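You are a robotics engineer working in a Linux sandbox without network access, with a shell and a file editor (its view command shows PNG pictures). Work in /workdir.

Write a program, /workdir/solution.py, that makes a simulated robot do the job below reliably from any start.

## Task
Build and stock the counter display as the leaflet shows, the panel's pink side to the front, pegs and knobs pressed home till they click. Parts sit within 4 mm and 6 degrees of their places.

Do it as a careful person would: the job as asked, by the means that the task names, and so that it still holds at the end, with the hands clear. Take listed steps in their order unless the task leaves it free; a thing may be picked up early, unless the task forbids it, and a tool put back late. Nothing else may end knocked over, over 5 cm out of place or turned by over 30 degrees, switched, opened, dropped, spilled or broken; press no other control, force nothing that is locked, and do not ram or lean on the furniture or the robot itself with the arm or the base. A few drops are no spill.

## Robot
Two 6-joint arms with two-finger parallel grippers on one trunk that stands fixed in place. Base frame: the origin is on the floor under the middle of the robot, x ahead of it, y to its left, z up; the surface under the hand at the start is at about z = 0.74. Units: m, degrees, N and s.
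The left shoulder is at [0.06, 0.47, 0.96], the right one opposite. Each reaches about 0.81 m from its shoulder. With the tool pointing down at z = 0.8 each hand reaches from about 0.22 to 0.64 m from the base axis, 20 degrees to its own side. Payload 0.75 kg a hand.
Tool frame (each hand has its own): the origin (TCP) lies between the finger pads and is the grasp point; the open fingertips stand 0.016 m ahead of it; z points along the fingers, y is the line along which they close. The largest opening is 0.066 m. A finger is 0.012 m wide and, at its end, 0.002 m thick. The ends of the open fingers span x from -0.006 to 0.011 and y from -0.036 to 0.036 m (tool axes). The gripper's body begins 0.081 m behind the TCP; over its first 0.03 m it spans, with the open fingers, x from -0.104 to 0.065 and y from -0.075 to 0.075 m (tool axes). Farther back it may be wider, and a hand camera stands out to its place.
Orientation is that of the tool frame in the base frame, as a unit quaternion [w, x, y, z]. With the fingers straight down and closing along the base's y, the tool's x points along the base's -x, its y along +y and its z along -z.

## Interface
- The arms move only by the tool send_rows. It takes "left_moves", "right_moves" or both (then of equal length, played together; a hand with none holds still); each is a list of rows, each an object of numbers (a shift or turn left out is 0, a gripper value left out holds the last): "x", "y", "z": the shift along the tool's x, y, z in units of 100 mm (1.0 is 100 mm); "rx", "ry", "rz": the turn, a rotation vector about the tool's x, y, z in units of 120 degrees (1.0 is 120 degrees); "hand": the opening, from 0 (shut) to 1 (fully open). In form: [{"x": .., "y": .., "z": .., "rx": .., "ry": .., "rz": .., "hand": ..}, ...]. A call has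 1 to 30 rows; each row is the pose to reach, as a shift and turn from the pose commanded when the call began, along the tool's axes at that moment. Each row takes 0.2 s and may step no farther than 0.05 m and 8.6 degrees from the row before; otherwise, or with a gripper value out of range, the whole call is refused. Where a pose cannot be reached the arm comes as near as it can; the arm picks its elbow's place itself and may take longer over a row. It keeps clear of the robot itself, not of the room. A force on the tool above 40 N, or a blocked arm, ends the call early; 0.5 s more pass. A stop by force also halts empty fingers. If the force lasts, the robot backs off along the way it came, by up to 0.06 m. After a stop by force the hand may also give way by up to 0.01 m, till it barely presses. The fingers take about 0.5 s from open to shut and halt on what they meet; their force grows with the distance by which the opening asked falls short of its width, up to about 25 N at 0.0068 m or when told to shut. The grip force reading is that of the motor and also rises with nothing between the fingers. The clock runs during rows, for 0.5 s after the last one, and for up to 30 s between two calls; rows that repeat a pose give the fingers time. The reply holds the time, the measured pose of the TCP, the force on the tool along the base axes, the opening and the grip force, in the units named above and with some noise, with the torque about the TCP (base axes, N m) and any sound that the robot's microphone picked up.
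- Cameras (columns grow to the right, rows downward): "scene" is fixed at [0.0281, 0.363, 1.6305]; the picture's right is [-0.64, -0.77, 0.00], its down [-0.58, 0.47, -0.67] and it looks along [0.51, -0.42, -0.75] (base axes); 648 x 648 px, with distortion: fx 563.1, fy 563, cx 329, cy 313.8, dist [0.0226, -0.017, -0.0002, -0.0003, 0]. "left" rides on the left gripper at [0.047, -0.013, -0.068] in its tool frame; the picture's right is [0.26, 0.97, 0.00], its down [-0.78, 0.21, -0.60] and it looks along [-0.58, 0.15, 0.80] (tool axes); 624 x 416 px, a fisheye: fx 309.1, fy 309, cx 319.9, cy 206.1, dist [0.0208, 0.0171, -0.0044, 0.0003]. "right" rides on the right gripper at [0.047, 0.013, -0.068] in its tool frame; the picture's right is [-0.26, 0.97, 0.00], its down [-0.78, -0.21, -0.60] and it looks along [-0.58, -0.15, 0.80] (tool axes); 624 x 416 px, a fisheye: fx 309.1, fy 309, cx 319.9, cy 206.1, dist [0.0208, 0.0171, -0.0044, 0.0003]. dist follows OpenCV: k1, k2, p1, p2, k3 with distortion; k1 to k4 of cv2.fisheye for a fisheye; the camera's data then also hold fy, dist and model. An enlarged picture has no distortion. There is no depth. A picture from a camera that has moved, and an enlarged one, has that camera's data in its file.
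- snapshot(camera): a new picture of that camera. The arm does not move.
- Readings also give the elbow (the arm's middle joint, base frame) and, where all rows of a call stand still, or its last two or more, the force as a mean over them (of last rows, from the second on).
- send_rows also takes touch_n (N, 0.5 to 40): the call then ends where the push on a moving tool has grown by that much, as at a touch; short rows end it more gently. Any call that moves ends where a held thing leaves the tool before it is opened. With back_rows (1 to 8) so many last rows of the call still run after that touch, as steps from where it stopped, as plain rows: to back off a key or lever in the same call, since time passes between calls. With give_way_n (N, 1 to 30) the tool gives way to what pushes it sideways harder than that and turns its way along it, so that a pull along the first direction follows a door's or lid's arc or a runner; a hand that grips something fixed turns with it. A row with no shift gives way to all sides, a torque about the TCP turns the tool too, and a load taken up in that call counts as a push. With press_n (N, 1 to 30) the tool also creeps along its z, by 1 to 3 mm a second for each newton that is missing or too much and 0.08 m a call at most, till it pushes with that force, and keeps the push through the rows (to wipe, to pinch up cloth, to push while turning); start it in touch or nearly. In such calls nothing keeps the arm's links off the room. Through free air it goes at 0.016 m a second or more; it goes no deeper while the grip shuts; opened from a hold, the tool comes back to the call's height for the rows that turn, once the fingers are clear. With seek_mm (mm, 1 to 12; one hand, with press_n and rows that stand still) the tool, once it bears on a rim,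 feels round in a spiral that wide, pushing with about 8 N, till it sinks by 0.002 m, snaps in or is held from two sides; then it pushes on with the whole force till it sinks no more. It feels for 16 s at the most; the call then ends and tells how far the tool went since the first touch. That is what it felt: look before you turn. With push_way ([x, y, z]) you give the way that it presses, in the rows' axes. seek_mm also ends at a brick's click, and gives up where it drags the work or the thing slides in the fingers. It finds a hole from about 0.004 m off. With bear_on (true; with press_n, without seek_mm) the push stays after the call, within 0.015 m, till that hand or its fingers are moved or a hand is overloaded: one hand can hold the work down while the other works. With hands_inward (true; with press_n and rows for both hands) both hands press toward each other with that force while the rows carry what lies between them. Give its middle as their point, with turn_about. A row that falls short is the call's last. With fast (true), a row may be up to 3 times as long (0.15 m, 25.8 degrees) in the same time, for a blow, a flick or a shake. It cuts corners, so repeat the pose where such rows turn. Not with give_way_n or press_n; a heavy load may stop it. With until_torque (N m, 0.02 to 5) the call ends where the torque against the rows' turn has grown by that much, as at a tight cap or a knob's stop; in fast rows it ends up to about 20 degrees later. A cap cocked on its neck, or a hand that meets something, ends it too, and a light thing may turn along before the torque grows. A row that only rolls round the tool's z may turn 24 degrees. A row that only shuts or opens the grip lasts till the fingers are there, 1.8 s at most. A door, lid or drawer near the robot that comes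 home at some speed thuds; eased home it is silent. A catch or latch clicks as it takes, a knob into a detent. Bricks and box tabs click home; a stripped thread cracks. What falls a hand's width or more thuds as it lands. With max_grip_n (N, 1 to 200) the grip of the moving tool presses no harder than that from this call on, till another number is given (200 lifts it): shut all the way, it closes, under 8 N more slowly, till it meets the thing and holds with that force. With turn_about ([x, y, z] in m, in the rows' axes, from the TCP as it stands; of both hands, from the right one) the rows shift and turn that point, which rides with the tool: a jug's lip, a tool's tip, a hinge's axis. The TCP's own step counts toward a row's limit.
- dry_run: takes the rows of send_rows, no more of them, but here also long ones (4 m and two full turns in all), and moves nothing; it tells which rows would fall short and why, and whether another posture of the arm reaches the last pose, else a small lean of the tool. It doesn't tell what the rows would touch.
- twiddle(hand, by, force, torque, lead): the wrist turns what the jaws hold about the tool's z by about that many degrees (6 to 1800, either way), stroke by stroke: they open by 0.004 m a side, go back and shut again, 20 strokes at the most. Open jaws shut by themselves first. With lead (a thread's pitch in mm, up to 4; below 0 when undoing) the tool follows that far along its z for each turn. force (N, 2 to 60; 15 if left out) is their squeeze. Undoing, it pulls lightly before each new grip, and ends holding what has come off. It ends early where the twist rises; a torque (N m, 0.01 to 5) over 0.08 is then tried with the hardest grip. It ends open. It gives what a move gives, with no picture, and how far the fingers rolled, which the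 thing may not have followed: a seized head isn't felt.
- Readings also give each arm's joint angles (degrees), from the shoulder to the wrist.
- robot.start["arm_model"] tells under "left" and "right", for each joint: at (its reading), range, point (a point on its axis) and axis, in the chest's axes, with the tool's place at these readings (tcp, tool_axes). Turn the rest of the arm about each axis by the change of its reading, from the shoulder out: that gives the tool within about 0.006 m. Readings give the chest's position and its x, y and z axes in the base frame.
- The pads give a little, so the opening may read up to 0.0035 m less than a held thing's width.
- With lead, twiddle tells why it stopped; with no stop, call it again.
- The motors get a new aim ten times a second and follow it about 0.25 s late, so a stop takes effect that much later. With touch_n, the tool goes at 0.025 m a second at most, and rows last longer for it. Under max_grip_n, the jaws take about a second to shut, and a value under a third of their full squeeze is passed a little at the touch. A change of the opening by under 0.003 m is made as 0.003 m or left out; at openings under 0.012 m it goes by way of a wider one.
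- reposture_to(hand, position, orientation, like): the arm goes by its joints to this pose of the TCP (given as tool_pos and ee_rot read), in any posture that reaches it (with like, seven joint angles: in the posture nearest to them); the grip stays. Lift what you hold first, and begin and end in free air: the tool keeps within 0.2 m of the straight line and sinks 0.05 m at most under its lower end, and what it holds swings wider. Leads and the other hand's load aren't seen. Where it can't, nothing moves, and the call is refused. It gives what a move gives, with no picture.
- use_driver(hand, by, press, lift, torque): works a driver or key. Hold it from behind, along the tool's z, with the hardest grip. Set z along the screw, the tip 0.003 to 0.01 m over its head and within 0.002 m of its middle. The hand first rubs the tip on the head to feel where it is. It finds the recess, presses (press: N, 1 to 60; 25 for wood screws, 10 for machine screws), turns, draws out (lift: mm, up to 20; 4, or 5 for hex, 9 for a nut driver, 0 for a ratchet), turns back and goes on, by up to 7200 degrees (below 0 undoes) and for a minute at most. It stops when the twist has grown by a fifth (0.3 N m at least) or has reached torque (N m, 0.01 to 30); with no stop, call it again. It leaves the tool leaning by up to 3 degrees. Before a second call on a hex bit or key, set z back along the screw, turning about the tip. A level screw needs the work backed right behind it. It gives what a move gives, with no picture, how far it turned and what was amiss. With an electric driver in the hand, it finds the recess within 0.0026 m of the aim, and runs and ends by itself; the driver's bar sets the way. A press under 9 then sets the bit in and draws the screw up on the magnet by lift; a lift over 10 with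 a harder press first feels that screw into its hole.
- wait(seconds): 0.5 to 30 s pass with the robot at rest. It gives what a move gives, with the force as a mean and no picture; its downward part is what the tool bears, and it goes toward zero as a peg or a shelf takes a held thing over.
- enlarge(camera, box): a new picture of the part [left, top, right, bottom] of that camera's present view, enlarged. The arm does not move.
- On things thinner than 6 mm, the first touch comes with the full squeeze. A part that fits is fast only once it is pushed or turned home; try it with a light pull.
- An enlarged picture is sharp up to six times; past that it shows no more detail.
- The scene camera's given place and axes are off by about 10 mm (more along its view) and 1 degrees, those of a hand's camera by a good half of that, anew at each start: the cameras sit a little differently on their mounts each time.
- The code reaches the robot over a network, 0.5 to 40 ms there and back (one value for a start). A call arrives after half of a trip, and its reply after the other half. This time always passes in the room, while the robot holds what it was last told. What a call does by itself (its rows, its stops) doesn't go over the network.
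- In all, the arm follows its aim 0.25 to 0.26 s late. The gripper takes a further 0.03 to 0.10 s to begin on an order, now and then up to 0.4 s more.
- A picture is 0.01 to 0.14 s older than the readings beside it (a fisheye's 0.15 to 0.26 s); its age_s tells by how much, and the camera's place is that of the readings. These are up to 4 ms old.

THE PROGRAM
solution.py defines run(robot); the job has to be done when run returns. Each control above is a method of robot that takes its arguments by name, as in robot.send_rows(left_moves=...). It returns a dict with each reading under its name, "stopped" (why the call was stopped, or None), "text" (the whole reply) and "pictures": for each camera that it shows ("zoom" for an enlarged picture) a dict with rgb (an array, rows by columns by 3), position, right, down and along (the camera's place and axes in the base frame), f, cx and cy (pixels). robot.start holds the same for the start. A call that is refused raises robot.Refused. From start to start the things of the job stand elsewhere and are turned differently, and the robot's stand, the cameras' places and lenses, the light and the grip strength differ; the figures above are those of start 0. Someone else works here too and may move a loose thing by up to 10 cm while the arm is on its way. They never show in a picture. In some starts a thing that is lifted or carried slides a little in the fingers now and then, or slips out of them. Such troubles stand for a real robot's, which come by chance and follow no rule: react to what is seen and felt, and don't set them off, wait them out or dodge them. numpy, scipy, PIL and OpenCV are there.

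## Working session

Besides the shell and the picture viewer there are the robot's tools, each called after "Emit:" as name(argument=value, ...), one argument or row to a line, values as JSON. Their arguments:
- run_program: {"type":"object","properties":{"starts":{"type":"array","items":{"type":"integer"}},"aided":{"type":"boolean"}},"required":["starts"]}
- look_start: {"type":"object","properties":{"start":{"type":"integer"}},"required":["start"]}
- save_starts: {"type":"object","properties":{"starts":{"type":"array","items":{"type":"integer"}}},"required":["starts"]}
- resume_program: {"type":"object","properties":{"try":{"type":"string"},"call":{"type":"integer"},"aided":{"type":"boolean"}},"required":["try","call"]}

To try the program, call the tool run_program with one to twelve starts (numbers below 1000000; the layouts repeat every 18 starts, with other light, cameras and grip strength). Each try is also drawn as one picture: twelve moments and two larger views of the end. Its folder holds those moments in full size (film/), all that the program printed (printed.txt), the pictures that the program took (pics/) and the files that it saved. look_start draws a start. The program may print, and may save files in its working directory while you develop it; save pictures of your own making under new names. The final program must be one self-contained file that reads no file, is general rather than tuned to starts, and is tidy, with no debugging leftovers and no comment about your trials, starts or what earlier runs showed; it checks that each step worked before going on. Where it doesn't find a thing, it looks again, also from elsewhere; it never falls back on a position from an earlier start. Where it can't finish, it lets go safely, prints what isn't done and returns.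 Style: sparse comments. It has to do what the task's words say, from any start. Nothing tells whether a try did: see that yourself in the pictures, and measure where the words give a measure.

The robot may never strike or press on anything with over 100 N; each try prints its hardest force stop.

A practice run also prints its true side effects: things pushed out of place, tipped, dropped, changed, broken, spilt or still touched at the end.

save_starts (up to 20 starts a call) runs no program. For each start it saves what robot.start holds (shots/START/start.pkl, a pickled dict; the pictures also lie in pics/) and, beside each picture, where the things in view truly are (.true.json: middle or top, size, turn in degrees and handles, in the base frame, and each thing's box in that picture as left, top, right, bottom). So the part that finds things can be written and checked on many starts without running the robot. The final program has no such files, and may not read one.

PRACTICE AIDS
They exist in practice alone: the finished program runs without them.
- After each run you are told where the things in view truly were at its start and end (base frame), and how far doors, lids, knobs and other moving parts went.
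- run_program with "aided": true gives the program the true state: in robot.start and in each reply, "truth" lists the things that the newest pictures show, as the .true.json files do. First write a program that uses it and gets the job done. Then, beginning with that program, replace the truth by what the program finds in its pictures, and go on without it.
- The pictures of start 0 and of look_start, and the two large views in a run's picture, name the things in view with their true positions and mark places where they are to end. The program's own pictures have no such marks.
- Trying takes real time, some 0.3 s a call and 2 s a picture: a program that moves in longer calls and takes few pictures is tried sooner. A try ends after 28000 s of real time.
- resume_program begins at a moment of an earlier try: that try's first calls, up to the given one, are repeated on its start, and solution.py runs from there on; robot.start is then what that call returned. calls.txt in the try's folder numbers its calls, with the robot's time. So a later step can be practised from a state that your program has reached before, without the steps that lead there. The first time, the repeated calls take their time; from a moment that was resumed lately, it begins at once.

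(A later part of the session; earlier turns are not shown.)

```bash
cd /workdir; cat src/07_looking.py; cat src/09_handling.py
```

```text
# ---------------------------------------------------------------- looking

FLOOR = variances(0.12, 0.08)
CELL = 0.004
MAP_X, MAP_Y = np.arange(0.16, 0.86, CELL), np.arange(-0.62, 0.56, CELL)


class Shot:
    """A view, with its camera and the arms as they stood."""

    def __init__(self, view, camera, arms):
        self.view, self.camera = view, camera
        self.stance = [(arm.joints, arm.width) for arm in arms]


def shadowed(points, eyes, centres, radii):
    """Whether any of the spheres lies between each point and its eye."""
    eyes = np.broadcast_to(eyes, points.shape)
    way, length = unit(points - eyes), norm(points - eyes)[:, None]
    reach = way @ centres.T - (way * eyes).sum(1)[:, None]
    along = np.clip(reach, 0, length)
    return (cdist(eyes, centres, "sqeuclidean") - 2 * along * reach + along ** 2 < radii ** 2).any(1)


class Watcher(Mover):
    """Takes pictures and lets the belief learn from them."""

    def __init__(self, robot):
        super().__init__(robot)
        pictures = robot.start["pictures"]
        self.scene = Body(self.belief, "scene")
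        self.scene.put(camera_pose(pictures["scene"]), variances(np.array([8, 8, 16]), 0.8))
        self.lenses = {name: View(picture) for name, picture in pictures.items()}
        self.gains = {name: 1.0 for name in pictures}

    def owner(self, camera):
        return next((arm for arm in self.arms if arm.camera is camera), None)

    def picture(self, camera, target=None, radius=None):
        """A new picture, enlarged round a point of the room if one is given."""
        lens, zoom = self.lenses[camera.name], None
        if target is not None:
            seen = apply(inv(camera.pose), target)
            half = max(lens.width / 12, lens.focal[0] * radius / norm(seen))
            if half < 0.42 * lens.height:
                middle = np.clip(lens.project(seen), half, [lens.width - half, lens.height - half])
                zoom = [int(v) for v in (*(middle - half), *(middle + half))]
        reply = self.robot.enlarge(camera=camera.name, box=zoom) if zoom else self.robot.snapshot(camera=camera.name)
        picture = next(iter(reply["pictures"].values()))
        arm = self.owner(camera)
        if arm:
            arm.joints = arm.refine(arm.joints, camera_pose(picture) @ inv(arm.mount))
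        return picture

    def shoot(self, camera, target=None, radius=None):
        return Shot(View(self.picture(camera, target, radius), self.gains[camera.name]), camera, self.arms)

    def balance(self, camera, pictures):
        """Sets a camera's colour gains so that the table has its usual colour."""
        colours = []
        for picture in pictures:
            view = View(picture)
            pixels = view.project(apply(inv(camera_pose(picture)), grid(MAP_X[20:130:2], MAP_Y[40:250:2], [TABLE])))
            column, row = pixels[view.shows(pixels)].astype(int).T
            seen = view.rgb[row, column]
            colours.append(seen[(seen[:, 1] > 1.04 * seen[:, 0]) & (seen[:, 1] > 0.27) & (seen[:, 1] < 0.93)])
        colours = np.concatenate(colours)
        if len(colours) > 50:
            tint = TABLE_COLOUR / np.median(colours / colours[:, 1:2], 0)
            self.gains[camera.name] = tint * 0.55 / np.median(colours[:, 1])

    def recall(self, stance):
        for arm, (joints, width) in zip(self.arms, stance):
            before, arm.joints, arm.width = arm.joints, joints, width
            arm.wander(before)

    def blinds(self, camera):
        """The robot's spheres that can stand before a camera."""
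        spheres = []
        for arm in self.arms:
            centres, radii = arm.beads(arm.joints)
            part = slice(13, 13 + 2 * len(FINGER)) if arm.camera is camera else slice(None)
            spheres.append(np.column_stack([centres, radii + 0.0008])[part])
        return np.vstack(spheres)

    def covered(self, points, eyes, spheres, skip=()):
        hidden = shadowed(points, eyes, spheres[:, :3], spheres[:, 3]) | PLATFORM.blocks(points, eyes)
        hidden |= points[:, 2] < TABLE - 0.002
        for shape, place in self.obstacles(skip):
            back = inv(place)
            for solid in shape.solids:
                hidden |= solid.blocks(apply(back, points), apply(back, eyes))
        return hidden

    def study(self, shot, body, least=0.5):
        """Fits a body to a shot; learns from it if the picture bears out enough of the body's edges.
        Returns that share and the number of those edge points, or None if the body is out of sight."""
        camera = shot.camera.pose
        rows, spheres = body.slope_from(shot.camera), self.blinds(shot.camera)
        distance = max(0.05, body.shape.distance(apply(inv(body.pose), camera[None, :3, 3]))[0])
        view = shot.view.reduced(body.shape.roughness * shot.view.focal[0] / distance)
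        blur = 0.5 * distance / view.focal[0] / MM
        floor = FLOOR + variances(blur, blur * MM / body.shape.radius() / DEG)
        found = match(view, body.shape, inv(camera) @ body.pose, rows @ self.belief.cov @ rows.T + floor,
                      lambda points: self.covered(apply(camera, points), camera[:3, 3], spheres, [body]))
        if found is None:
            return None
        if found[2] >= least:
            self.belief.learn(rows, found[0], found[1], floor)
        return found[2], found[3]

    def spot(self, shot, body, doubts, about=None, least=0.55, enough=0.55):
        """Studies a body with more doubt each time that it doesn't fit well enough, and keeps the best fit."""
        before = self.belief.save()
        best, state = None, before
        for doubt in doubts:
            body.loosen(doubt, about)
            found = self.study(shot, body, least)
            if found and (not best or found[0] > best[0] + 0.08 * (best[0] >= least)):
                best, state = found, self.belief.save() if found[0] >= least else before
            self.belief.restore(before)
            if not best or best[0] >= enough:
                break
        self.belief.restore(state)
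        return best

    def calibrate(self, arm, shots):
        """Finds where a hand's camera sits, from its views of the fingers. The first view leads the
        others, so each has its turn till all agree."""
        before = self.belief.save()
        best = (0.0, before)
        for first in range(3 * len(shots)):
            agreed = 0.0
            for shot in np.roll(shots, first):
                arm.tool.shape = fingers_shape(shot.stance[arm is self.right][1])
                rows = arm.tool.slope_from(arm.camera)
                found = match(shot.view, arm.tool.shape, inv(arm.camera.local), rows @ self.belief.cov @ rows.T + FLOOR,
                              lambda points: np.zeros(len(points), bool))
                if found and found[2] > 0.75:
                    self.belief.learn(rows, found[0], found[1], FLOOR / 4)
                    agreed += found[2] / len(shots)
            best = max(best, (agreed, self.belief.save()), key=lambda choice: choice[0])
            self.belief.restore(before)
            if best[0] > 0.985:
                break
        self.belief.restore(best[1])
        print("  > calibrated", arm.side, first, round(best[0], 3), twist(offset(arm.mount, arm.camera.local)))

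    def vantage(self, arm, points, rate, near=0.13, far=0.28, skip=(), ahead=()):
        """Joints from which an arm's camera sees the points; rate scores the directions towards it.
        They keep clear of the other arm, also at the joints that lie ahead of that."""
        points = np.reshape(points, (-1, 3))
        count = 6000
        ways, reach = unit(RNG.normal(size=(count, 3)) + 0.4 * Z), RNG.uniform(near, far, count)
        eyes = points.mean(0) + ways * reach[:, None]
        gaze = frame(arm.camera.local[:3, 3], (-0.36, 0.12 * arm.sign, 0.92), Y)
        q, slack = arm.solve(frame(eyes, -ways, RNG.normal(size=(count, 3))) @ inv(gaze))
        score = rate(ways) - 2.0 * reach - 0.5 * norm((q - arm.joints) * EFFORT)
        order = np.argsort(-score)
        order = order[(slack[order] > 0.08) & np.isfinite(score[order])]
        other = self.other(arm)
        now, spheres, best = other.joints, np.column_stack(other.beads(other.joints)), (-np.inf, None)
        for some in np.array_split(order, np.arange(250, len(order), 250)) if len(order) else ():
            if score[some[0]] + 1 < best[0]:
                break
            ends = (points + 0.004 * ways[some, None]).reshape(-1, 3)
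            unseen = self.covered(ends, np.repeat(eyes[some], len(points), 0), spheres, skip).reshape(-1, len(points))
            room = np.inf
            for other.joints in (*ahead, now):
                room = np.minimum(room, self.clearance(arm, q[some], None if arm.load else OPENING, arm.load_beads()))
            rated = np.where(room > MARGIN, score[some] - 6 * unseen.mean(1) + 20 * room, -np.inf)
            best = max(best, (rated.max(), q[some[rated.argmax()]]), key=lambda choice: choice[0])
        if best[1] is None:
            raise Trouble(f"the {arm.side} hand finds no place to look from")
        return best[1]

    # ------------------------------------------------------------ searching

    def chart(self, shots, colour, *heights):
        """How well the shots agree that each place of the table has a colour at all the given heights."""
        total, count = np.zeros((2, len(heights), len(MAP_X), len(MAP_Y)), np.float32)
        for k, height in enumerate(heights):
            for shot in shots:
                view = shot.view
                pixels = view.project(apply(inv(shot.place), grid(MAP_X, MAP_Y, [height]))).reshape(len(MAP_X), -1, 2)
                weight = view.shows(pixels) * view.sample(shot.clear, pixels)
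                total[k] += weight * np.log(0.1 + 0.9 * view.sample(view.like(colour), pixels))
                count[k] += weight
        agreed = (np.exp(total / np.maximum(count, 1e-6)) - 0.1) / 0.9
        return (np.clip(agreed, 0, 1) * np.clip(count - 0.5, 0, 1)).prod(0) ** (1 / len(heights))

    def frame_shots(self, shots):
        """Notes for each shot where its camera was, and where the robot did not hide the room."""
        now = Shot(None, None, self.arms).stance
        for shot in shots:
            self.recall(shot.stance)
            shot.place, shot.clear = shot.camera.pose, np.ones(shot.view.rgb.shape[:2], np.float32)
            spheres = self.blinds(shot.camera)
            centres = apply(inv(shot.place), spheres[:, :3])
            rims = centres[:, None] + (1.15 * spheres[:, 3] + 0.002)[:, None, None] * \
                np.array([ring_of(unit(centre), 10) for centre in centres])
            for rim in shot.view.project(rims[(rims[..., 2] > 0.002).all(1)]):
                cv2.fillConvexPoly(shot.clear, np.clip(rim, -9999, 9999).astype(np.int32), 0)
        self.recall(now)


def spots(chart, length, width=None, rim=8.0, most=1, row=(0,)):
    """The best places (score, x, y, yaw) on a chart for a rectangle, for several of them side by side
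    in a row, or for a disc if it has no width."""
    half = int((length / 2 + max(row) + 2 * rim) * MM / CELL)
    points = grid(*[np.arange(-half, half + 1)] * 2) * CELL / MM
    yaws = np.arange(0, 180, min(15.0, 450 / (length / 2 + max(row)))) * DEG if width else np.zeros(1)
    scores = []
    for yaw in yaws:
        turned = points @ spin(2, yaw)[:2, :2]
        outside = np.min([(abs(turned - [0, side]) - [length / 2, width / 2]).max(1) for side in row], 0) \
            if width else norm(points) - length / 2
        inner, outer = np.clip(0.5 - outside / 4, 0, 1), (outside > rim / 2) & (outside < 1.5 * rim)
        kernel = (inner / inner.sum() - outer / outer.sum()).reshape(2 * half + 1, -1).astype(np.float32)
        scores.append(cv2.filter2D(chart, -1, kernel, borderType=cv2.BORDER_CONSTANT))
    best, turned = np.max(scores, 0), yaws[np.argmax(scores, 0)]
    found = []
    for _ in range(most):
        i, j = np.unravel_index(best.argmax(), best.shape)
        found.append((best[i, j], MAP_X[i], MAP_Y[j], turned[i, j]))
        cv2.circle(best, (int(j), int(i)), int(max(20, 0.6 * (width or length)) * MM / CELL), -1, -1)
    return found

# ---------------------------------------------------------------- handling

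TIP = np.array([0.0037, 0, 0.016])  # the middle between the fingertips, in the tool frame
STAND_OFF = 0.045


def pinches(points, closings, ways):
    """Tool poses with the fingertips at the points, closing along the given lines and pointing the given ways."""
    poses = frame(points, ways, closings)
    return np.concatenate([poses, poses @ turn(np.pi * Z)]) @ pose(-TIP)


def leaning(azimuths, tilts):
    return heading(azimuths) * np.sin(tilts)[:, None] - Z * np.cos(tilts)[:, None]


def backed(poses, distance):
    return poses @ pose(-distance * Z)


class Handler(Finder):
    """Takes parts up and sets them down."""

    def comfort(self, arm, stations):
        """Rates sets of tool poses by the arm's postures; -inf where it can't go through them."""
        q, slack = arm.solve(stations)
        smooth = abs(np.diff(q, axis=1)).max((1, 2), initial=0) < 1.2
        lowest = (stations[..., 2, :3] @ arm.palm[:, :3].T - arm.palm[:, 3]).min(-1) + stations[..., 2, 3]
        stretched = np.maximum(75 * DEG - q[..., 2].min(1), 0)
        score = 2 * np.minimum(slack.min(1), 0.3) - 2 * stretched ** 2 - 10 * np.maximum(stretched - 42 * DEG, 0)
        return np.where((slack.min(1) > 0.02) & smooth & (lowest.min(1) > TABLE), score, -np.inf)

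    def fitness(self, arm, stations, width, skip, bonus, most=150, alone=True):
        """Rates sets of tool poses by their comfort and room; -inf where any pose of a set is no good."""
        score = bonus + self.comfort(arm, stations)
        rated = np.full(len(score), -np.inf)
        order = np.argsort(-score)[:np.isfinite(score).sum()]
        for some in np.array_split(order, np.arange(most, len(order), most))[:8]:
            if len(some):
                q = arm.solve(stations[some])[0].reshape(-1, 6)
                room = self.clearance(arm, q, width, None, skip, alone).reshape(len(some), -1).min(1)
                rated[some] = np.where(room > 0.0015, score[some] - 0.004 / np.clip(room, 1e-4, 0.02), -np.inf)
            if np.isfinite(rated).sum() > most / 3:
                break
        return rated

    def pick_stations(self, body, grasps, lift):
        tools = body.pose @ grasps
        return np.stack([backed(tools, STAND_OFF), backed(tools, STAND_OFF / 2), tools, shifted(tools, lift)], -3)

    def place_stations(self, tools, hover):
        return np.stack([shifted(tools, hover), tools, backed(tools, STAND_OFF / 2), backed(tools, STAND_OFF)], -3)

    def choose(self, body, grasps, bonus, opening, lift, targets=None, hover=None, held=None, least=-np.inf):
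        """The arm and grasp (with its number) that suit both where a part is and one of the poses it may be given."""
        best, held = (least, None, None, None), grasps if held is None else held
        picks = self.pick_stations(body, grasps, lift)
        for arm in (arm for arm in self.arms if not arm.load):
            score, hand = bonus, arm.hand_beads(opening)[::3]
            for poses, beads, room in ((held, arm.palm, 0.005), (backed(grasps, STAND_OFF), hand, 0.012)):
                gaps = body.shape.distance(apply(poses, beads[:, :3])) - beads[:, 3]
                score = np.where(gaps.min(1) > room, score, -np.inf)
            if targets is not None:
                fair = np.flatnonzero(np.isfinite(score + self.comfort(arm, picks)))
                stations = self.place_stations(targets[:, None] @ held[fair], hover)
                swing = abs(arm.solve(stations[:, :, 0])[0] - arm.solve(picks[fair, -1])[0])[..., 3:].sum(-1)
                rated = self.fitness(arm, stations.reshape(-1, *stations.shape[2:]), opening, [body],
                                     (score[fair] - 0.06 * swing).ravel(), 400)
                score[fair] = rated.reshape(swing.shape).max(0)
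            score = self.fitness(arm, picks, opening, [body], score)
            best = max(best, (score.max(), arm, grasps[score.argmax()], score.argmax()), key=lambda choice: choice[0])
        if best[1] is None:
            raise NoHold(f"no way to hold the {body.name}")
        print("GRASP", body.name, best[1].side, fmt(apply(best[2], TIP) / MM), "z", fmt(best[2][:3, 2], 2), "x", fmt(best[2][:3, 0], 2), round(best[0], 2))
        return best[1:]

    def make_way(self, arm, goal):
        """Parks the other arm if it stands near where this one is going."""
        other = self.other(arm)
        mine = arm.beads(np.linspace(arm.joints, arm.solve(goal)[0], 4)[1:])[0].reshape(-1, 3)
        if cdist(mine, other.beads(other.joints)[0]).min() < 0.14:
            self.park(other)

    def sight(self, camera, body):
        """Looks at a body. Returns the share of its edges that the picture bears out."""
        found = self.study(self.shoot(camera), body, 0.42)
        return found[0] if found else 0.0

    def approach(self, arm, body, grasp, opening, doubt, radius=None, tolerance=1 * MM):
        """Brings the open fingers round a part, having looked at it from close by."""
        arm.opening, shares = opening, []

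        def look(least):
            shot = self.shoot(arm.camera, radius and apply(body.pose @ grasp, TIP), radius)
            found = self.spot(shot, body, [least, doubt + variances(4, 0), doubt + variances(8, 0)], None, 0.42, 0.68)
            shares.append(found[0] if found else 0.0)
            if shares[-1] < 0.15 or len(shares) > 1 and max(shares) < 0.48:
                raise Lost(body)

        edge_on = body in self.cards and body.pose[2, 2] > 0.9
        self.make_way(arm, body.pose @ grasp)
        self.travel(arm, body.pose @ shifted(backed(grasp, STAND_OFF), -0.04 * Y * edge_on), hand=opening)
        look(doubt)
        if edge_on:
            self.line(arm, backed(body.pose @ grasp, STAND_OFF))
        self.line(arm, backed(body.pose @ grasp, 0.022))
        self.settle(arm, backed(body.pose @ grasp, 0.022), TIP, 1.5 * tolerance, 1.5 * DEG, 3, arm.tool.pose[:3, 2])
        look(0.1 * doubt)
        self.line(arm, body.pose @ grasp, 0.008)
        self.settle(arm, body.pose @ grasp, TIP, tolerance, 1.0 * DEG, 5)
        print("  > at", body.name, twist(offset(body.pose @ grasp @ pose(TIP), arm.tool.pose @ pose(TIP))), fmt(arm.joints / DEG, 0))

    def clasp(self, arm, body, grasp, thickness, more=0.003, play=2.0, gropes=()):
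        """Shuts the fingers on a part, which then rides with the tool. Where they catch on something beside
        the part, they try again with each of the shifts in `gropes`."""
        for shift in (*gropes, None):
            self.send(arm, [arm.rest(arm.joints) + arm.give(arm.joints, -Z)], 0)
            if shift is None or arm.width < thickness + more:
                break
            print("  > grope", arm.width, shift)
            self.grip(arm, arm.opening)
            self.settle(arm, body.pose @ shifted(grasp, shift), TIP, 0.6 * MM, 1.0 * DEG, 5)
        if not thickness - 0.0042 < arm.width < thickness + more or arm.width < 0.0004:
            self.release(arm)
            raise Trouble(f"the fingers missed the {body.name}")
        body.attach(arm.tool)
        body.local = shifted(body.local, -apply(body.local @ grasp, TIP)[1] * Y)
        body.loosen(variances(np.array([0.5, 0.3, 0.5]) * play, play), arm.tool.pose @ pose(TIP))
        arm.load, arm.held_width = body, min(arm.width, thickness)

    def release(self, arm, doubt=variances(1.0, 1.0), opening=None):
        """Opens the fingers and draws them straight back."""
        body, arm.load = arm.load, None
        if body:
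            body.attach(None)
            body.loosen(doubt)
        self.grip(arm, opening or arm.opening)
        self.line(arm, backed(arm.tool.pose, STAND_OFF))

    def best_target(self, arm, targets, hover, bonus=0.0):
        """Of the poses that the load may be given, the one that suits the arm best."""
        stations = self.place_stations(targets @ inv(arm.load.local), hover)
        score = self.fitness(arm, stations, min(arm.opening, arm.width + 0.016), [arm.load], bonus)
        if np.isinf(score.max()):
            raise Trouble(f"no way to set the {arm.load.name} down")
        return targets[score.argmax()]

    def lift(self, arm, way):
        """Draws the load straight out of its place. Rocks it where it sticks, and puts it back if that is no help."""
        start, name, along = arm.tool.pose, arm.load.name, unit(way)
        rocks = np.vstack([0 * Z] + [size * ring_of(along, 4)[[0, 2, 1, 3]] for size in (0.0015, 0.003, 0.004, 0.002)])
        stuck, gone = 0, 0.0
        while stuck < len(rocks):
            if gone < (0.03 if stuck else 0.012):
                self.ease(arm, shifted(start, (gone + 0.007) * along + rocks[stuck]), 0.003, min(1 + 2 * stuck, 11) * along, 0)
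            else:
                self.line(arm, shifted(start, way), 0.008)
            self.check_hold(arm)
            before, gone = gone, (arm.tool.pose - start)[:3, 3] @ along
            print("  > lift", stuck, fmt((arm.tool.pose - start)[:3, 3] / MM))
            if gone > norm(way) - 0.012:
                return
            stuck += gone < before + 0.0015
        self.line(arm, start, 0.006)
        self.release(arm, variances(2, 1))
        raise Trouble(f"the {name} did not come up")

    def set_down(self, arm, target):
        """Lowers the load to a pose on the table till it bears on it, and lets go."""
        goal = target @ inv(arm.load.local)
        self.make_way(arm, goal)
        self.travel(arm, shifted(goal, 0.04 * Z))
        self.line(arm, shifted(goal, 0.011 * Z))
        self.check_hold(arm)
        for _ in range(7):
            height = arm.tool.position[2]
            self.ease(arm, shifted(goal, (height - 0.003 - goal[2, 3]) * Z), force=-1.5 * Z, learn=0)
            if arm.tool.position[2] > height - 0.001 and height < goal[2, 3] + 0.009:
                break
        arm.load.shape = BALL if arm.load in self.knobs else arm.load.shape
        self.release(arm, variances(2, 1 if arm.load in self.tubs else 5))
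```

```bash
cd /workdir; cat src/08_finding.py
```

```text
# ---------------------------------------------------------------- finding the parts

SURVEY = np.array([[10, 23, 61, -2, 102, -70], [52, 20, 54, -26, 103, -56], [35, 26, 55, 25, 103, 20],
                   [37, 35, 34, 24, 100, 64], [42, 25, 55, 4, 76, 121]]) * DEG
CARD_ORDER = ("red", "yellow", "blue", "purple")  # left to right, as on the leaflet
TUB_ORDER = ("black", "orange", "green")
BALL = ball_shape()
KNOB_RESTS = ((0, 1), (22, 4), (53, 8), (93, 14), (138, 9), (159, 5))  # tilts, and how many headings are tried for each
# For a part on its side: its middle, the tilt of its axis, the middle's height, its footprint, and its rolls.
LYING = {"post": ((4, 0, -100), 90, 11.5, (215, 23), (0, 90, 180, 270)), "peg": ((0, 0, -22), 85.6, 7.9, (58, 11), (90,)),
         "tub": ((0, 0, -21), 90, 20.5, (42, 40), (0,)), "card": ((0, 0, -28), 90, 5.3, (82, 50), (90, 270))}


def lying(kind, roll):
    """The pose of a part that lies along x round the origin."""
    middle, tilt, height = LYING[kind][:3]
    return pose(height * MM * Z, spin(1, tilt * DEG) @ spin(2, roll * DEG)) @ pose(-MM * np.array(middle))


def standing(x, y, z, yaw):
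    return pose((x, y, z), spin(2, yaw))


def facing(x, y, yaw):
    """Of yaw and its opposite, the one that turns a thing's front to the robot."""
    return yaw + np.pi * (heading(yaw + np.pi / 2) @ (x, y, 0) < 0)


def level(shift, yaw, lean=0.1, height=0.2):
    """The covariance of a thing that stands on a known surface."""
    return variances(np.array([shift, shift, height]), np.array([lean, lean, yaw]))


POST_DOUBT, PEG_DOUBT = level(4, 1.5, 0.7, 1.0), variances(np.array([2.5, 0.7, 3]), np.array([1.5, 3, 0]))


class Finder(Watcher):
    """Finds the parts on the table."""

    def __init__(self, robot):
        super().__init__(robot)

        def part(name, shape):
            self.things.append(Body(self.belief, name, shape))
            return self.things[-1]

        self.base, self.panel, self.header = (part(name, shape()) for name, shape in (
            ("base", base_shape), ("panel", panel_shape), ("header", header_shape)))
        self.posts = [part("post", post_shape()) for _ in range(2)]
        self.pegs = [part("peg", peg_shape()) for _ in range(4)]
        self.cards = [part(colour + " card", card_shape(colour)) for colour in CARD_ORDER]
        self.knobs = [part("knob", BALL) for _ in range(2)]
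        self.tubs = [part(colour + " tub", tub_shape(colour)) for colour in TUB_ORDER]
        self.rest_noted = False

    def review(self, body, shots, least=0.5):
        """Fits a body to earlier shots. Returns how many edge points bear it out, and what share they are."""
        now, good, total = Shot(None, None, self.arms).stance, 0.0, 1e-6
        for shot in shots:
            self.recall(shot.stance)
            found = self.study(shot, body, least)
            if found:
                good, total = good + found[1] * (found[0] >= least), total + found[1] / max(found[0], 0.05)
        self.recall(now)
        return good, good / total

    def identify(self, bodies, guesses, cov, shots, least=0.5):
        """Keeps the guess at the bodies' poses that the shots bear out best, if any is good enough. Gives its score."""
        before = self.belief.save()
        best = (0.0, before)
        for guess in guesses:
            for body, place in zip(bodies, guess):
                body.put(place, cov)
            ahead = sorted(shots, key=lambda shot: -apply(inv(shot.place), guess[0][:3, 3])[2] /
                           norm(shot.place[:3, 3] - guess[0][:3, 3]) ** 1.5)
            good, share = np.mean([self.review(body, ahead, least) for body in bodies], 0)
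            if good * share > best[0] and share > 0.7 * least:
                best = (good * share, self.belief.save())
            self.belief.restore(before)
        self.belief.restore(best[1])
        return best[0]

    def vacant(self, height, margin=0.004):
        """The places of a chart that nothing known takes up."""
        points = grid(MAP_X, MAP_Y, [height])[:, None]
        return (self.gaps(points, 0.0) > margin).reshape(len(MAP_X), -1)

    def fix(self, name, shape, place, beside):
        """Notes a fixture, whose place is as well known as that of a part beside it."""
        body = next((body for body in self.fixtures if body.name == name), None)
        if not body:
            body = Body(self.belief, name, shape)
            self.fixtures.append(body)
        body.put(standing(*place[:2, 3], TABLE, bearing(place[:3, 0])), np.zeros((6, 6)), beside)
        body.attach(None)

    def find_base(self, shots):
        height = TABLE + BASE_HEIGHT * MM
        for _, x, y, yaw in spots(self.chart(shots, "white", height), 330, 150, 20, 3):
            if self.identify([self.base], [[standing(x, y, height, yaw + half)] for half in (0, np.pi)],
                             level(20, 5), shots, 0.65):
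                return

    def find_sheets(self, shots):
        _, x, y, yaw = spots(self.chart(shots, "pink", 0.80, 0.865), 273, 30, 16)[0]
        guess, rack = standing(x, y, 0.876, facing(x, y, yaw)), rack_shape(146, 39, 18)
        self.fix("sheet rack", rack, guess @ pose(-0.015 * Y), None)
        if self.identify([self.panel], [[guess]], level(10, 2, 3.0, 1.5), shots):
            foot = self.panel.pose @ pose(-PANEL_HEIGHT * MM * Z)
            self.fix("sheet rack", rack, foot @ pose(-0.026 * Y), self.panel)
            beside = standing(*apply(foot, -0.053 * Y)[:2], 0.794, bearing(foot[:3, 0]))
            if self.identify([self.header], [[beside]], level(5, 1, 2.0, 1.5), shots, 0.4):
                self.fix("sheet rack", rack, self.header.pose @ pose(0.026 * Y), self.header)

    def find_posts(self, shots):
        ends = np.array(spots(self.chart(shots, "wood", 0.84, 0.89, 0.94), 22, most=2))[:, 1:3]
        for _ in range(2):
            yaw = bearing(ends[1] - ends[0]) + np.pi / 2  # square holes hold them square to their row
            guesses = [[standing(x, y, 0.955, yaw + half) @ pose(-TENON_X * MM * X) for x, y in ends] for half in (0, np.pi)]
            if not self.identify(self.posts, guesses, POST_DOUBT, shots):
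                return
            ends = np.array([apply(post.pose, TENON_X * MM * X)[:2] for post in self.posts])
        self.fix("post rack", rack_shape(56, 21, 30), standing(*ends.mean(0), 0, yaw + np.pi / 2), self.posts[0])

    def find_cards(self, shots):
        found = np.array([spots(self.chart(shots, card.shape.colour, 0.775, 0.815), 48, 8)[0] for card in self.cards])
        middle, square = found[:, 1:3].mean(0), cv2.minAreaRect(found[:, 1:3].astype(np.float32))[2] * DEG
        yaw = max((square, square + np.pi / 2), key=lambda yaw: np.cos(2 * (found[:, 3] - yaw)).sum())
        yaw = facing(*middle, yaw)
        if self.identify(self.cards, [[standing(x, y, 0.812, yaw) for _, x, y, _ in found]], level(2, 2, 1.5, 1.0), shots):
            self.fix("card rack", rack_shape(76, 46, 13), standing(*middle, 0, yaw), self.cards[0])

    def find_pegs(self, shots):
        chart = self.chart(shots, "steel", 0.761) * self.vacant(0.765, 0.01)
        row = np.array([-69, -23, 23, 69])
        _, x, y, yaw = spots(chart, 52, 10, row=row)[0]
        places = (x, y, 0.7605) + row[:, None] * MM * heading(yaw + np.pi / 2)
        guesses = [[frame(place, heading(yaw + half), Z) @ pose(0.023 * Z) for place in places] for half in (0, np.pi)]
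        if self.identify(self.pegs, guesses, PEG_DOUBT, shots):
            self.fix("peg rack", rack_shape(84, 13, 12), standing(x, y, 0, yaw + np.pi / 2), self.pegs[0])

    def find_rest(self, shots):
        """Notes the leaflet, and the low rack that may be empty."""
        self.rest_noted = True
        paper = cv2.blur(self.chart(shots, "white", 0.745) * self.vacant(0.765, 0.02), (3, 3)) > 0.45
        outlines = cv2.findContours(paper.astype(np.uint8), cv2.RETR_EXTERNAL, cv2.CHAIN_APPROX_SIMPLE)[0]
        if outlines:
            hull = cv2.approxPolyDP(cv2.convexHull(max(outlines, key=cv2.contourArea)), 2, True)[:, 0]
            hull = np.column_stack([MAP_X[hull[:, 1]], MAP_Y[hull[:, 0]]])
            a, b = max(zip(hull, np.roll(hull, 1, 0)),
                       key=lambda ends: np.ptp(ends, 0)[1] * (np.mean(ends, 0)[0] < hull[:, 0].max() - 0.02))
            half = norm(b - a) / 2 / MM + 10
            board = [(u, v, z) for u in (-half, half + 80) for v, z in ((0, 0), (80, 300), (200, 0))]
            middle = (a + b) / 2
            self.fix("leaflet", Shape("white").block(board, False),
                     standing(*middle, 0, facing(*middle, bearing(b - a))), self.base)
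        chart = np.maximum(self.chart(shots, "pale wood", 0.748), self.chart(shots, "pink", 0.755))
        score, x, y, yaw = spots(chart * self.vacant(0.747, 0.006), 124, 28)[0]
        if score > 0.3:
            self.fix("knob rack", rack_shape(45, 16, 8), standing(x, y, 0, yaw), self.base)

    def find_knob(self, knob, shots):
        chart = self.chart(shots, "pink", 0.755) * self.vacant(0.76)
        for score, x, y, _ in spots(chart, 26, most=3):
            if score > 0.2 and self.identify([knob], [[pose((x, y, 0.754))]], variances(3, 0), shots):
                return

    def find_tub(self, tub, shots):
        chart = self.chart(shots, tub.shape.colour, 0.782) * self.vacant(0.77)
        for score, x, y, _ in spots(chart, 42, most=4):
            if score > 0.08 and self.identify([tub], [[pose((x, y, 0.782))]], level(3, 0, 0.3, 0.5), shots):
                return

    def find_fallen(self, body, shots):
        height, size, rolls = LYING[body.kind][2:]
        turns = np.arange(0, 360, 20 if body in self.tubs else 180) * DEG
        rests = [turn(angle * Z) @ lying(body.kind, roll) for angle in turns for roll in rolls]
        rests += [turn(np.pi * X)] * (body in self.tubs)
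        for floor in (TABLE, TABLE + BASE_HEIGHT * MM):
            chart = self.chart(shots, body.shape.colour, floor + height * MM) * self.vacant(floor + 0.007)
            for score, x, y, yaw in spots(chart, *size, most=2):
                guesses = [[standing(x, y, floor, yaw) @ rest] for rest in rests]
                if score > 0.15 and self.identify([body], guesses, variances(3, 4), shots, 0.55):
                    return

    def find_part(self, body, shots):
        """Finds a single part, where it was last or at the start, or else anywhere on the table."""
        body.shape = BALL if body in self.knobs else body.shape
        if body.origin is not None and self.identify([body], [[body.pose], [body.origin]], variances(4, 4), shots, 0.55):
            return
        if body in self.tubs:
            self.find_tub(body, shots)
        elif body in self.knobs:
            self.find_knob(body, shots)
        if not body.known and body.origin is not None and body.kind in LYING:
            self.find_fallen(body, shots)

    def find_all(self, shots):
        """Finds the lost parts. One that isn't found still counts as an obstacle where it was last."""
        lost = [body for body in self.things if body.lost]
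        for body in lost:
            body.known = False
        for bodies, find in (([self.base], self.find_base), ([self.panel, self.header], self.find_sheets),
                             (self.posts, self.find_posts), (self.cards, self.find_cards), (self.pegs, self.find_pegs)):
            if not all(body.known or body.origin is not None and body is not self.base for body in bodies):
                self.frame_shots(shots)
                find(shots)
        self.frame_shots(shots)
        if len(self.fixtures) == 4 and not self.rest_noted:
            self.find_rest(shots)
        for body in lost:
            if not body.known and body is not self.base:
                self.find_part(body, shots)
        for body in lost:
            body.lost, body.known = not body.known, body.known or body.origin is not None

    def survey(self):
        """Looks over the whole table with both hands, and again from other places for what is missing."""
        shots = []
        for attempt in range(3):
            for arm in (arm for arm in self.arms if not arm.load):
                self.park(self.other(arm))
                pictures, own = [], []
                for joints in SURVEY:
                    joints = (joints + attempt * RNG.uniform(-1, 1, 6) * [0.12, 0, 0, 0.15, 0, 0.3]) * arm.mirror
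                    raised = joints - np.arange(attempt, 12)[:, None] * (0, 0.05, 0, 0, 0, 0)
                    self.travel(arm, raised[np.argmax(self.clearance(arm, raised, OPENING) > MARGIN)], hand=OPENING)
                    pictures.append(self.picture(arm.camera))
                    own.append(Shot(None, arm.camera, self.arms))
                self.balance(arm.camera, pictures)
                for picture, shot in zip(pictures, own):
                    shot.view = View(picture, self.gains[arm.side])
                self.calibrate(arm, own)
                shots += own
            self.park(self.right)
            self.find_all(shots)
            if not any(body.lost for body in self.things):
                return
        raise Trouble("not found: " + ", ".join(body.name for body in self.things if body.lost))

    def free_arm(self, point):
        return self.left if (point[1] > -0.05 or self.right.load) and not self.left.load else self.right

    def views_round(self, arm, point, rise, near, far, skip=()):
        """Brings a hand's camera to one side of a point after another."""
        points = point + 0.012 * ring_of(Z, 4)
        for side in unit(heading(bearing(arm.shoulder - point) + np.array([0, 1.4, -1.4, 2.6])) + rise * Z):
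            self.travel(arm, self.vantage(arm, points, lambda ways: 6 * ways @ side, near, far, skip), hand=OPENING)
            yield arm

    def tell_ends(self, bodies, middle, axis, cov):
        """Looks from close by whether a row of parts is turned half round an axis through their middles."""
        arm, middle = self.free_arm(bodies[0].position), np.array(middle) * MM
        points = [apply(body.pose, middle) for body in bodies]
        self.travel(arm, self.vantage(arm, points, lambda ways: -6 * (ways[:, 2] - 0.95) ** 2, 0.14, 0.24, bodies))
        shots = [self.shoot(arm.camera, point, 0.04) for point in points]
        self.frame_shots(shots)
        before, outcomes = self.belief.save(), []
        for flip in (np.eye(4), pose(middle) @ turn(np.pi * axis) @ pose(-middle)):
            scores = [self.identify([body], [[body.pose @ flip]] * 5, cov, [shot]) for body, shot in zip(bodies, shots)]
            outcomes.append((sum(scores) * all(scores), self.belief.save()))
            print("  > ends", bodies[0].name, fmt(scores, 0))
            self.belief.restore(before)
        self.belief.restore(max(outcomes, key=lambda outcome: outcome[0])[1])
        self.park(arm)

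    def orient(self, knob):
        """Finds which way up a knob lies, unless that is known."""
        if knob.shape is not BALL:
            return
        arm, shots = self.free_arm(knob.position), []
        self.make_way(arm, aim(knob.position + 0.05 * Z, 0, 0))
        axes = [spin(2, yaw) @ spin(1, tilt * DEG) for tilt, count in KNOB_RESTS for yaw in np.arange(count) * 2 * np.pi / count]
        for _ in self.views_round(arm, knob.position, 0.9, 0.12, 0.2, [knob]):
            knob.loosen(variances(1 if shots else 3, 0))
            shots.append(self.shoot(arm.camera, knob.position, 0.035))
            if (self.study(shots[-1], knob) or [0])[0] < 0.4:
                break
            if len(shots) > 2:
                self.frame_shots(shots)
                knob.shape = knob_shape()
                if self.identify([knob], [[pose(knob.position, axis)] for axis in axes], variances(1.5, np.array([9, 9, 0])), shots):
                    return
                knob.shape = BALL
        raise Lost(knob)

    def search(self, body):
        """Looks for a part round the place where it was last, then over the whole table."""
        body.attach(None)
        arm = self.free_arm(body.position)
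        self.park(self.other(arm))
        shots = []
        for _ in self.views_round(arm, np.r_[body.position[:2], (body.position[2] + TABLE) / 2], 1.2, 0.2, 0.32, [body]):
            shots.append(self.shoot(arm.camera))
            if len(shots) > 2:
                self.find_all(shots)
            if not body.lost:
                return
        self.survey()
```

```bash
cd /workdir; cat src/11_mating.py
```

```text
# ---------------------------------------------------------------- putting one part into another

class Fit:
    """How a part goes home, in mm: its pose there and the way in, both in the first host's frame; the travel
    from the first touch to home, and how much of it shows that the part has entered; the part's leading points."""

    def __init__(self, part, hosts, seat, way, depth, bite, *points, rolls=(0,), spare=0.0, sway=0.0,
                 capture=0.004):
        self.part, self.hosts, self.way = part, hosts, way
        self.seat = pose(seat[:3, 3] * MM, seat[:3, :3])
        self.depth, self.bite, self.points = depth * MM, bite * MM, np.array(points) * MM
        self.rolls = pose(rotation=spin(2, np.array(rolls) * DEG))  # the turns about its own axis that make no odds
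        self.spare = spare  # how far short of home it may be let go, to slide the rest by itself
        self.sway = sway  # how far the first host may rock back when it is touched
        self.capture = capture  # how far aside the part may be and still go in

    def frame(self):
        return self.hosts[0].pose

    @property
    def forward(self):
        return self.frame()[:3, :3] @ self.way

    @property
    def home(self):
        return self.frame() @ self.seat

    def place(self, gap):
        """The part's pose in the room, `gap` short of the first touch."""
        return shifted(self.home, -(self.depth + gap) * self.forward)

    def tool(self, gap):
        return self.place(gap) @ inv(self.part.local)

    def span(self, gap):
        """The poses at which the part may be let go, and the shift from there to `gap` short of the first touch."""
        return self.place(self.spare - self.depth) @ self.rolls, (self.spare - self.depth - gap) * self.forward

    def mouths(self):
        return apply(self.place(0), self.points)

    def gaps(self):
        return (self.mouths() - apply(self.part.pose, self.points)) @ self.forward

    def aside(self):
        return apply(self.part.pose, self.points) - self.mouths() + np.outer(self.gaps(), self.forward)

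    def short(self):
        """How far the part still is from home."""
        return self.gaps().max() + self.depth

    def rock(self, base):
        """Allows for the hosts having been rocked about their feet."""
        self.hosts[0].loosen(variances(0, self.sway * np.array([250, 25, 80])), base.pose @ pose(SOCKET_V * MM * Y))

    def engaged(self):
        return self.gaps().min() < 0 and self.short() > -0.03 and norm(self.aside()).max() < 0.008


class Grooves(Fit):
    """A fit between two posts, in the axes of the base, from the middle between the posts' tops."""

    def frame(self):
        first, second, base = (host.pose for host in self.hosts)
        along = second[:3, 3] - first[:3, 3]
        return frame((first + second)[:3, 3] / 2, base[:3, 2], np.cross(base[:3, 2], along))

    def rock(self, base):
        for post in self.hosts[:2]:
            post.loosen(variances(0, 0.2), post.pose @ pose(-POST_HEIGHT * MM * Z))


class Hook(Fit):
    """A fit on a peg, from the peg's collar and in the panel's axes as the peg slants them."""

    def frame(self):
        panel, peg = (host.pose for host in self.hosts)
        return pose(peg[:3, 3], alignment(panel[:3, 1], peg[:3, 2]) @ panel[:3, :3])


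class Fitter(Dragger):
    """Guides a held part home under the eyes of both hands."""

    def holder(self, part):
        return next((arm for arm in self.arms if arm.load is part), None)

    def fetch(self, fit, grasps, bonus, opening, thickness, lift, gap, doubt, radius=None, gropes=()):
        """Takes a part up in a way that suits its place, unless it is in a hand already."""
        part, arm = fit.part, self.holder(fit.part)
        if not arm:
            lift = (fit.gaps().min() - gap) * fit.forward if fit.engaged() else lift * Z
            arm, grasp, _ = self.choose_with_room(part, grasps, bonus, opening, lift, *fit.span(gap))
            self.approach(arm, part, grasp, opening, doubt, radius)
            self.clasp(arm, part, grasp, thickness, gropes=gropes)
            self.lift(arm, lift)
        return arm

    def shake(self, arm, shift, twist):
        """Allows for the load having moved in the fingers."""
        self.check_hold(arm)
        arm.load.loosen(variances(np.array([1, 0.3, 1]) * shift, np.array([0.6, 1, 0.4]) * twist), arm.tool.pose @ pose(TIP))

    def find_in_hand(self, arm, shots):
        """Measures how the load sits in the fingers, in which it may have slid or swung. Returns the share
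        and the number of the edge points that bear this out."""
        part, tool, before = arm.load, arm.tool.pose, self.belief.save()
        down = -Z + tool[2, 1] * tool[:3, 1]
        best, state = (0.0, 0.0), before
        for slid, shift, twist in [(0, 1.5, 2), (0, 4, 10)] + [(slid, 5, 6) for slid in (10, -10, 20, 30, 40, 50)]:
            part.local = inv(tool) @ shifted(part.pose, slid * MM * down)
            if part.shape.distance(apply(inv(part.local), TIP[None] - 0.008 * Z))[0] < 0.012:
                self.shake(arm, shift, twist)
                good, share = self.review(part, shots, 0.45)
                if share > 0.5 and good * share > 1.04 * best[0] * best[1]:
                    best, state = (share, good), self.belief.save()
            self.belief.restore(before)
        self.belief.restore(state)
        return best

    def track(self, arm, shot):
        """Studies the load, and tries whether it has slid where it fits badly."""
        before = self.belief.save()
        found, after = self.study(shot, arm.load, 0.45), self.belief.save()
        if found and found[0] < 0.6:
            self.belief.restore(before)
            better = self.find_in_hand(arm, [shot])
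            print("  > tracked", fmt(found, 2), fmt(better, 2))
            if better[0] > found[0] + 0.2 and better[1] > max(1.3 * found[1], 60):
                return better
            self.belief.restore(after)
        return found

    def regard(self, arm, fit):
        """Finds the hosts and the load again in whole pictures. Returns whether the load was seen."""
        shot = self.shoot(self.other(arm).camera)
        share, count = self.spot(shot, self.base, (level(3, 1), level(20, 6), level(10, 3))) or (1, 0)
        if share < 0.55 and count >= 100 * share:
            raise Lost(self.base)
        fit.rock(self.base)
        for host in fit.hosts:
            if host is not self.base:
                self.study(shot, host)
        seen = self.find_in_hand(arm, [shot, self.shoot(arm.camera)])[0] > 0
        self.report(fit, "regarded")
        return seen

    def present(self, arm, fit, gap, rate, near=0.12, far=0.22, bonus=0.0):
        """Holds the load before its place, and brings the other hand's camera to where it sees both."""
        other = self.other(arm)
        fit.seat[:3, :3] = (inv(fit.frame()) @ self.best_target(arm, *fit.span(gap), bonus))[:3, :3]
        self.make_way(arm, fit.tool(gap))
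        self.travel(arm, fit.tool(gap))
        self.check_hold(arm)
        arm.way_out = fit.tool(gap)
        end = fit.tool(fit.spare - fit.depth)
        ahead = arm.solve(np.array([fit.tool(0), end, backed(end, STAND_OFF)]))[0]
        points = np.vstack([fit.mouths(), apply(fit.part.pose, fit.points)])
        for _ in range(2):
            self.travel(other, self.vantage(other, points, rate, near, far, ahead=ahead), hand=OPENING)
            if self.regard(arm, fit):
                return
            rate = functools.partial(lambda old, ways: old(ways) + RNG.normal(size=len(ways)), rate)
        raise Trouble(f"the {fit.part.name} is not to be seen in the hand")

    def compare(self, arm, fit, radius=0.03, both=False):
        """Measures the load against its hosts in enlarged pictures of its leading points."""
        cameras = [self.other(arm).camera] + [arm.camera] * both
        fit.rock(self.base)
        for camera, point in itertools.product(cameras, fit.points):
            gap = np.clip(fit.gaps().mean(), 0, 0.04)
            shot = self.shoot(camera, apply(fit.place(gap / 2), point), radius + gap / 2)
            seen = [self.study(shot, host, 0.45) for host in fit.hosts] + [self.track(arm, shot)]
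            if camera is cameras[0] and any(found and found[0] < 0.3 for found in seen):
                if not self.regard(arm, fit):
                    raise Trouble(f"the {fit.part.name} is not to be seen in the hand")
                break
        self.report(fit, "seen")

    def report(self, fit, words):
        print("  >", words, fit.part.name, "aside", fmt(fit.aside() / MM), "gaps", fmt(fit.gaps() / MM), "sd", fmt(np.sqrt(np.diag(fit.part.doubt(fit.hosts[0], fit.points[0]))) / MM, 2), "tilt", fmt(offset(fit.place(0), fit.part.pose)[3:] / DEG))

    def enter(self, arm, fit, tolerance, both):
        """Leads the load into the mouth of its place, and tries again where it lands on the rim."""
        for attempt in range(7):
            if fit.gaps().min() < 0.008:
                self.line(arm, shifted(arm.tool.pose, (fit.gaps().min() - 0.012) * fit.forward), 0.008)
            elif fit.gaps().min() > 0.016:
                self.line(arm, fit.tool(0.013), 0.008)
            self.ease(arm, fit.tool(0.006 + fit.sway * (attempt > 0)))
            self.shake(arm, 0.2, 0.3)
            self.compare(arm, fit, both=both)
            if norm(fit.aside()).max() > 0.008 or fit.gaps().min() < 0.001:
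                continue
            for gap in (0.0035, 0.002, 0.003, 0.002):
                self.ease(arm, fit.tool(gap))
                self.report(fit, "eased")
                if norm(fit.aside()).max() < tolerance:
                    break
            self.ease(arm, fit.tool(-min(fit.bite + 0.003 + fit.sway, fit.depth)), 0.0015, learn=0)
            self.report(fit, "pecked")
            self.shake(arm, 0.7, 0.7)
            self.compare(arm, fit)
            if fit.gaps().max() < -fit.bite and norm(fit.aside()).max() < fit.capture:
                return
        raise Trouble(f"the {fit.part.name} does not go in")

    def drive(self, arm, fit, forces, close=1.0 * MM):
        """Slides an entered load home, and pushes harder each time that it stays short."""
        while fit.short() > fit.spare + 0.03:
            before = fit.short()
            self.line(arm, fit.tool(max(before - 0.045, fit.spare + 0.02) - fit.depth), 0.006)
            self.shake(arm, 0.7, 0.7)
            self.compare(arm, fit, 0.06)
            if fit.short() > before - 0.005:
                break
        spares = np.arange(0, fit.spare + 1e-6, 0.002)
        joints = arm.solve(np.array([fit.tool(spare - fit.depth) for spare in spares]))[0]
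        spare = spares[np.argmax(np.r_[self.clearance(arm, joints[:-1], 0.02, alone=True) > 0.005, True])] if fit.spare else 0
        for force in forces:
            self.ease(arm, fit.tool(spare - fit.depth - 0.001), 0.003, force * fit.forward, 0)
            self.report(fit, "pushed")
            self.shake(arm, 0.7, 0.7)
            self.compare(arm, fit, 0.05)
            if fit.short() < spare + close:
                return
        raise Trouble(f"the {fit.part.name} does not go home")

    def lean(self, arm, q, force, sliding=False):
        """Pushes with a force from the given joints; sliding, also with what their friction takes of it."""
        way = np.sign(np.linalg.solve(arm.jacobian(q), np.r_[force, 0, 0, 0]))
        return self.send(arm, [arm.rest(q) + sliding * way * arm.play(q) + arm.give(q, force)] * (1 + sliding))

    def clicked(self):
        return any(sound in self.heard for sound in ("snap", "click"))

    def press(self, arm, fit, most, brace=None):
        """Pushes an entered load harder and harder till it clicks; another hand may hold against it."""
        self.heard, start, gone, given = "", shifted(arm.tool.pose, -fit.aside().mean(0)), 0.0, 0.0
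        anchor, push, hold = brace and brace.joints, 2.0, 2.0
        while push <= most and gone < fit.depth + 0.012 and abs(given) < 0.008:
            done = self.lean(arm, arm.solve(shifted(start, (gone + 0.001) * fit.forward))[0], push * fit.forward, True)
            gone = (arm.tool.pose - start)[:3, 3] @ fit.forward
            if brace:
                given = (brace.tool.pose - brace.tool_at(anchor))[:3, 3] @ fit.forward
            print("  > press", push, hold, fmt((arm.tool.pose - start)[:3, 3] / MM), brace and fmt((brace.tool.pose - brace.tool_at(anchor))[:3, 3] / MM), fmt(arm.wrench[:3], 0), brace and fmt(brace.wrench[:3], 0), fmt((arm.flange(arm.rest(arm.joints) - arm.give(arm.joints, arm.wrench)) - arm.command)[:3, 3] / MM))
            push += 2.5 if given < 0.002 else 0.5
            hold += 2.5 if given > -0.002 else 0.5
            if self.clicked() or not done or brace and not self.lean(brace, anchor, -hold * fit.forward):
                break
        hands = [(arm, arm.joints)] + [(brace, anchor)] * bool(brace)
        ramps = [np.linspace(hand.refine(hand.joints, hand.command), hand.rest(q), int(push / 5) + 2) for hand, q in hands]
        for commands in list(zip(*ramps))[1:]:
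            for (hand, _), command in zip(hands, commands):
                self.send(hand, [command])
        return self.clicked()

    def check_seat(self, fit, doubt, arms, leeway):
        """Looks whether a part is at its place, from more sides if need be, and notes it there."""
        part, released, astray = fit.part, fit.part.pose, 0
        along = pose(fit.home[:3, 3], alignment(Z, fit.forward))
        doubts = [variances(np.array([0.3, 0.3, 2]), 0.3), variances(np.array([1.5, 1.5, 3]), 2),
                  variances(np.array([1.5, 1.5, 5 + fit.spare / MM]), 3)]
        for arm in itertools.chain(arms, self.views_round(arms[0], fit.home[:3, 3], 0.7, 0.16, 0.3, [part])):
            part.put(fit.home, doubt, self.base if self.base in fit.hosts else fit.hosts[0])
            shot = self.shoot(arm.camera, part.position, max(0.045, 1.3 * part.shape.radius()))
            for host in fit.hosts:
                self.study(shot, host)
            share, count = self.spot(shot, part, doubts, along) or (0, 0)
            seen = share >= 0.55 and count > 25
            print("  > left", part.name, round(share, 2), round(count), twist(offset(fit.home, part.pose)))
            if seen and abs(fit.short()) < leeway:
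                part.put(part.pose if part in self.pegs else fit.home, doubt, part.parent)
                return
            astray += seen
            if astray == 2:
                part.attach(None)
                raise Trouble(f"the {part.name} is not home")
        part.put(released, doubt)
        raise Lost(part)

    def leave(self, arm, fit, doubt, opening=None, eyes=None, leeway=2.5 * MM):
        """Lets go of a part at its place, and checks that it stays there."""
        arm.way_out = None
        self.relax(arm)
        self.release(arm, opening=opening)
        self.check_seat(fit, doubt, eyes or [self.other(arm), arm], leeway)
```

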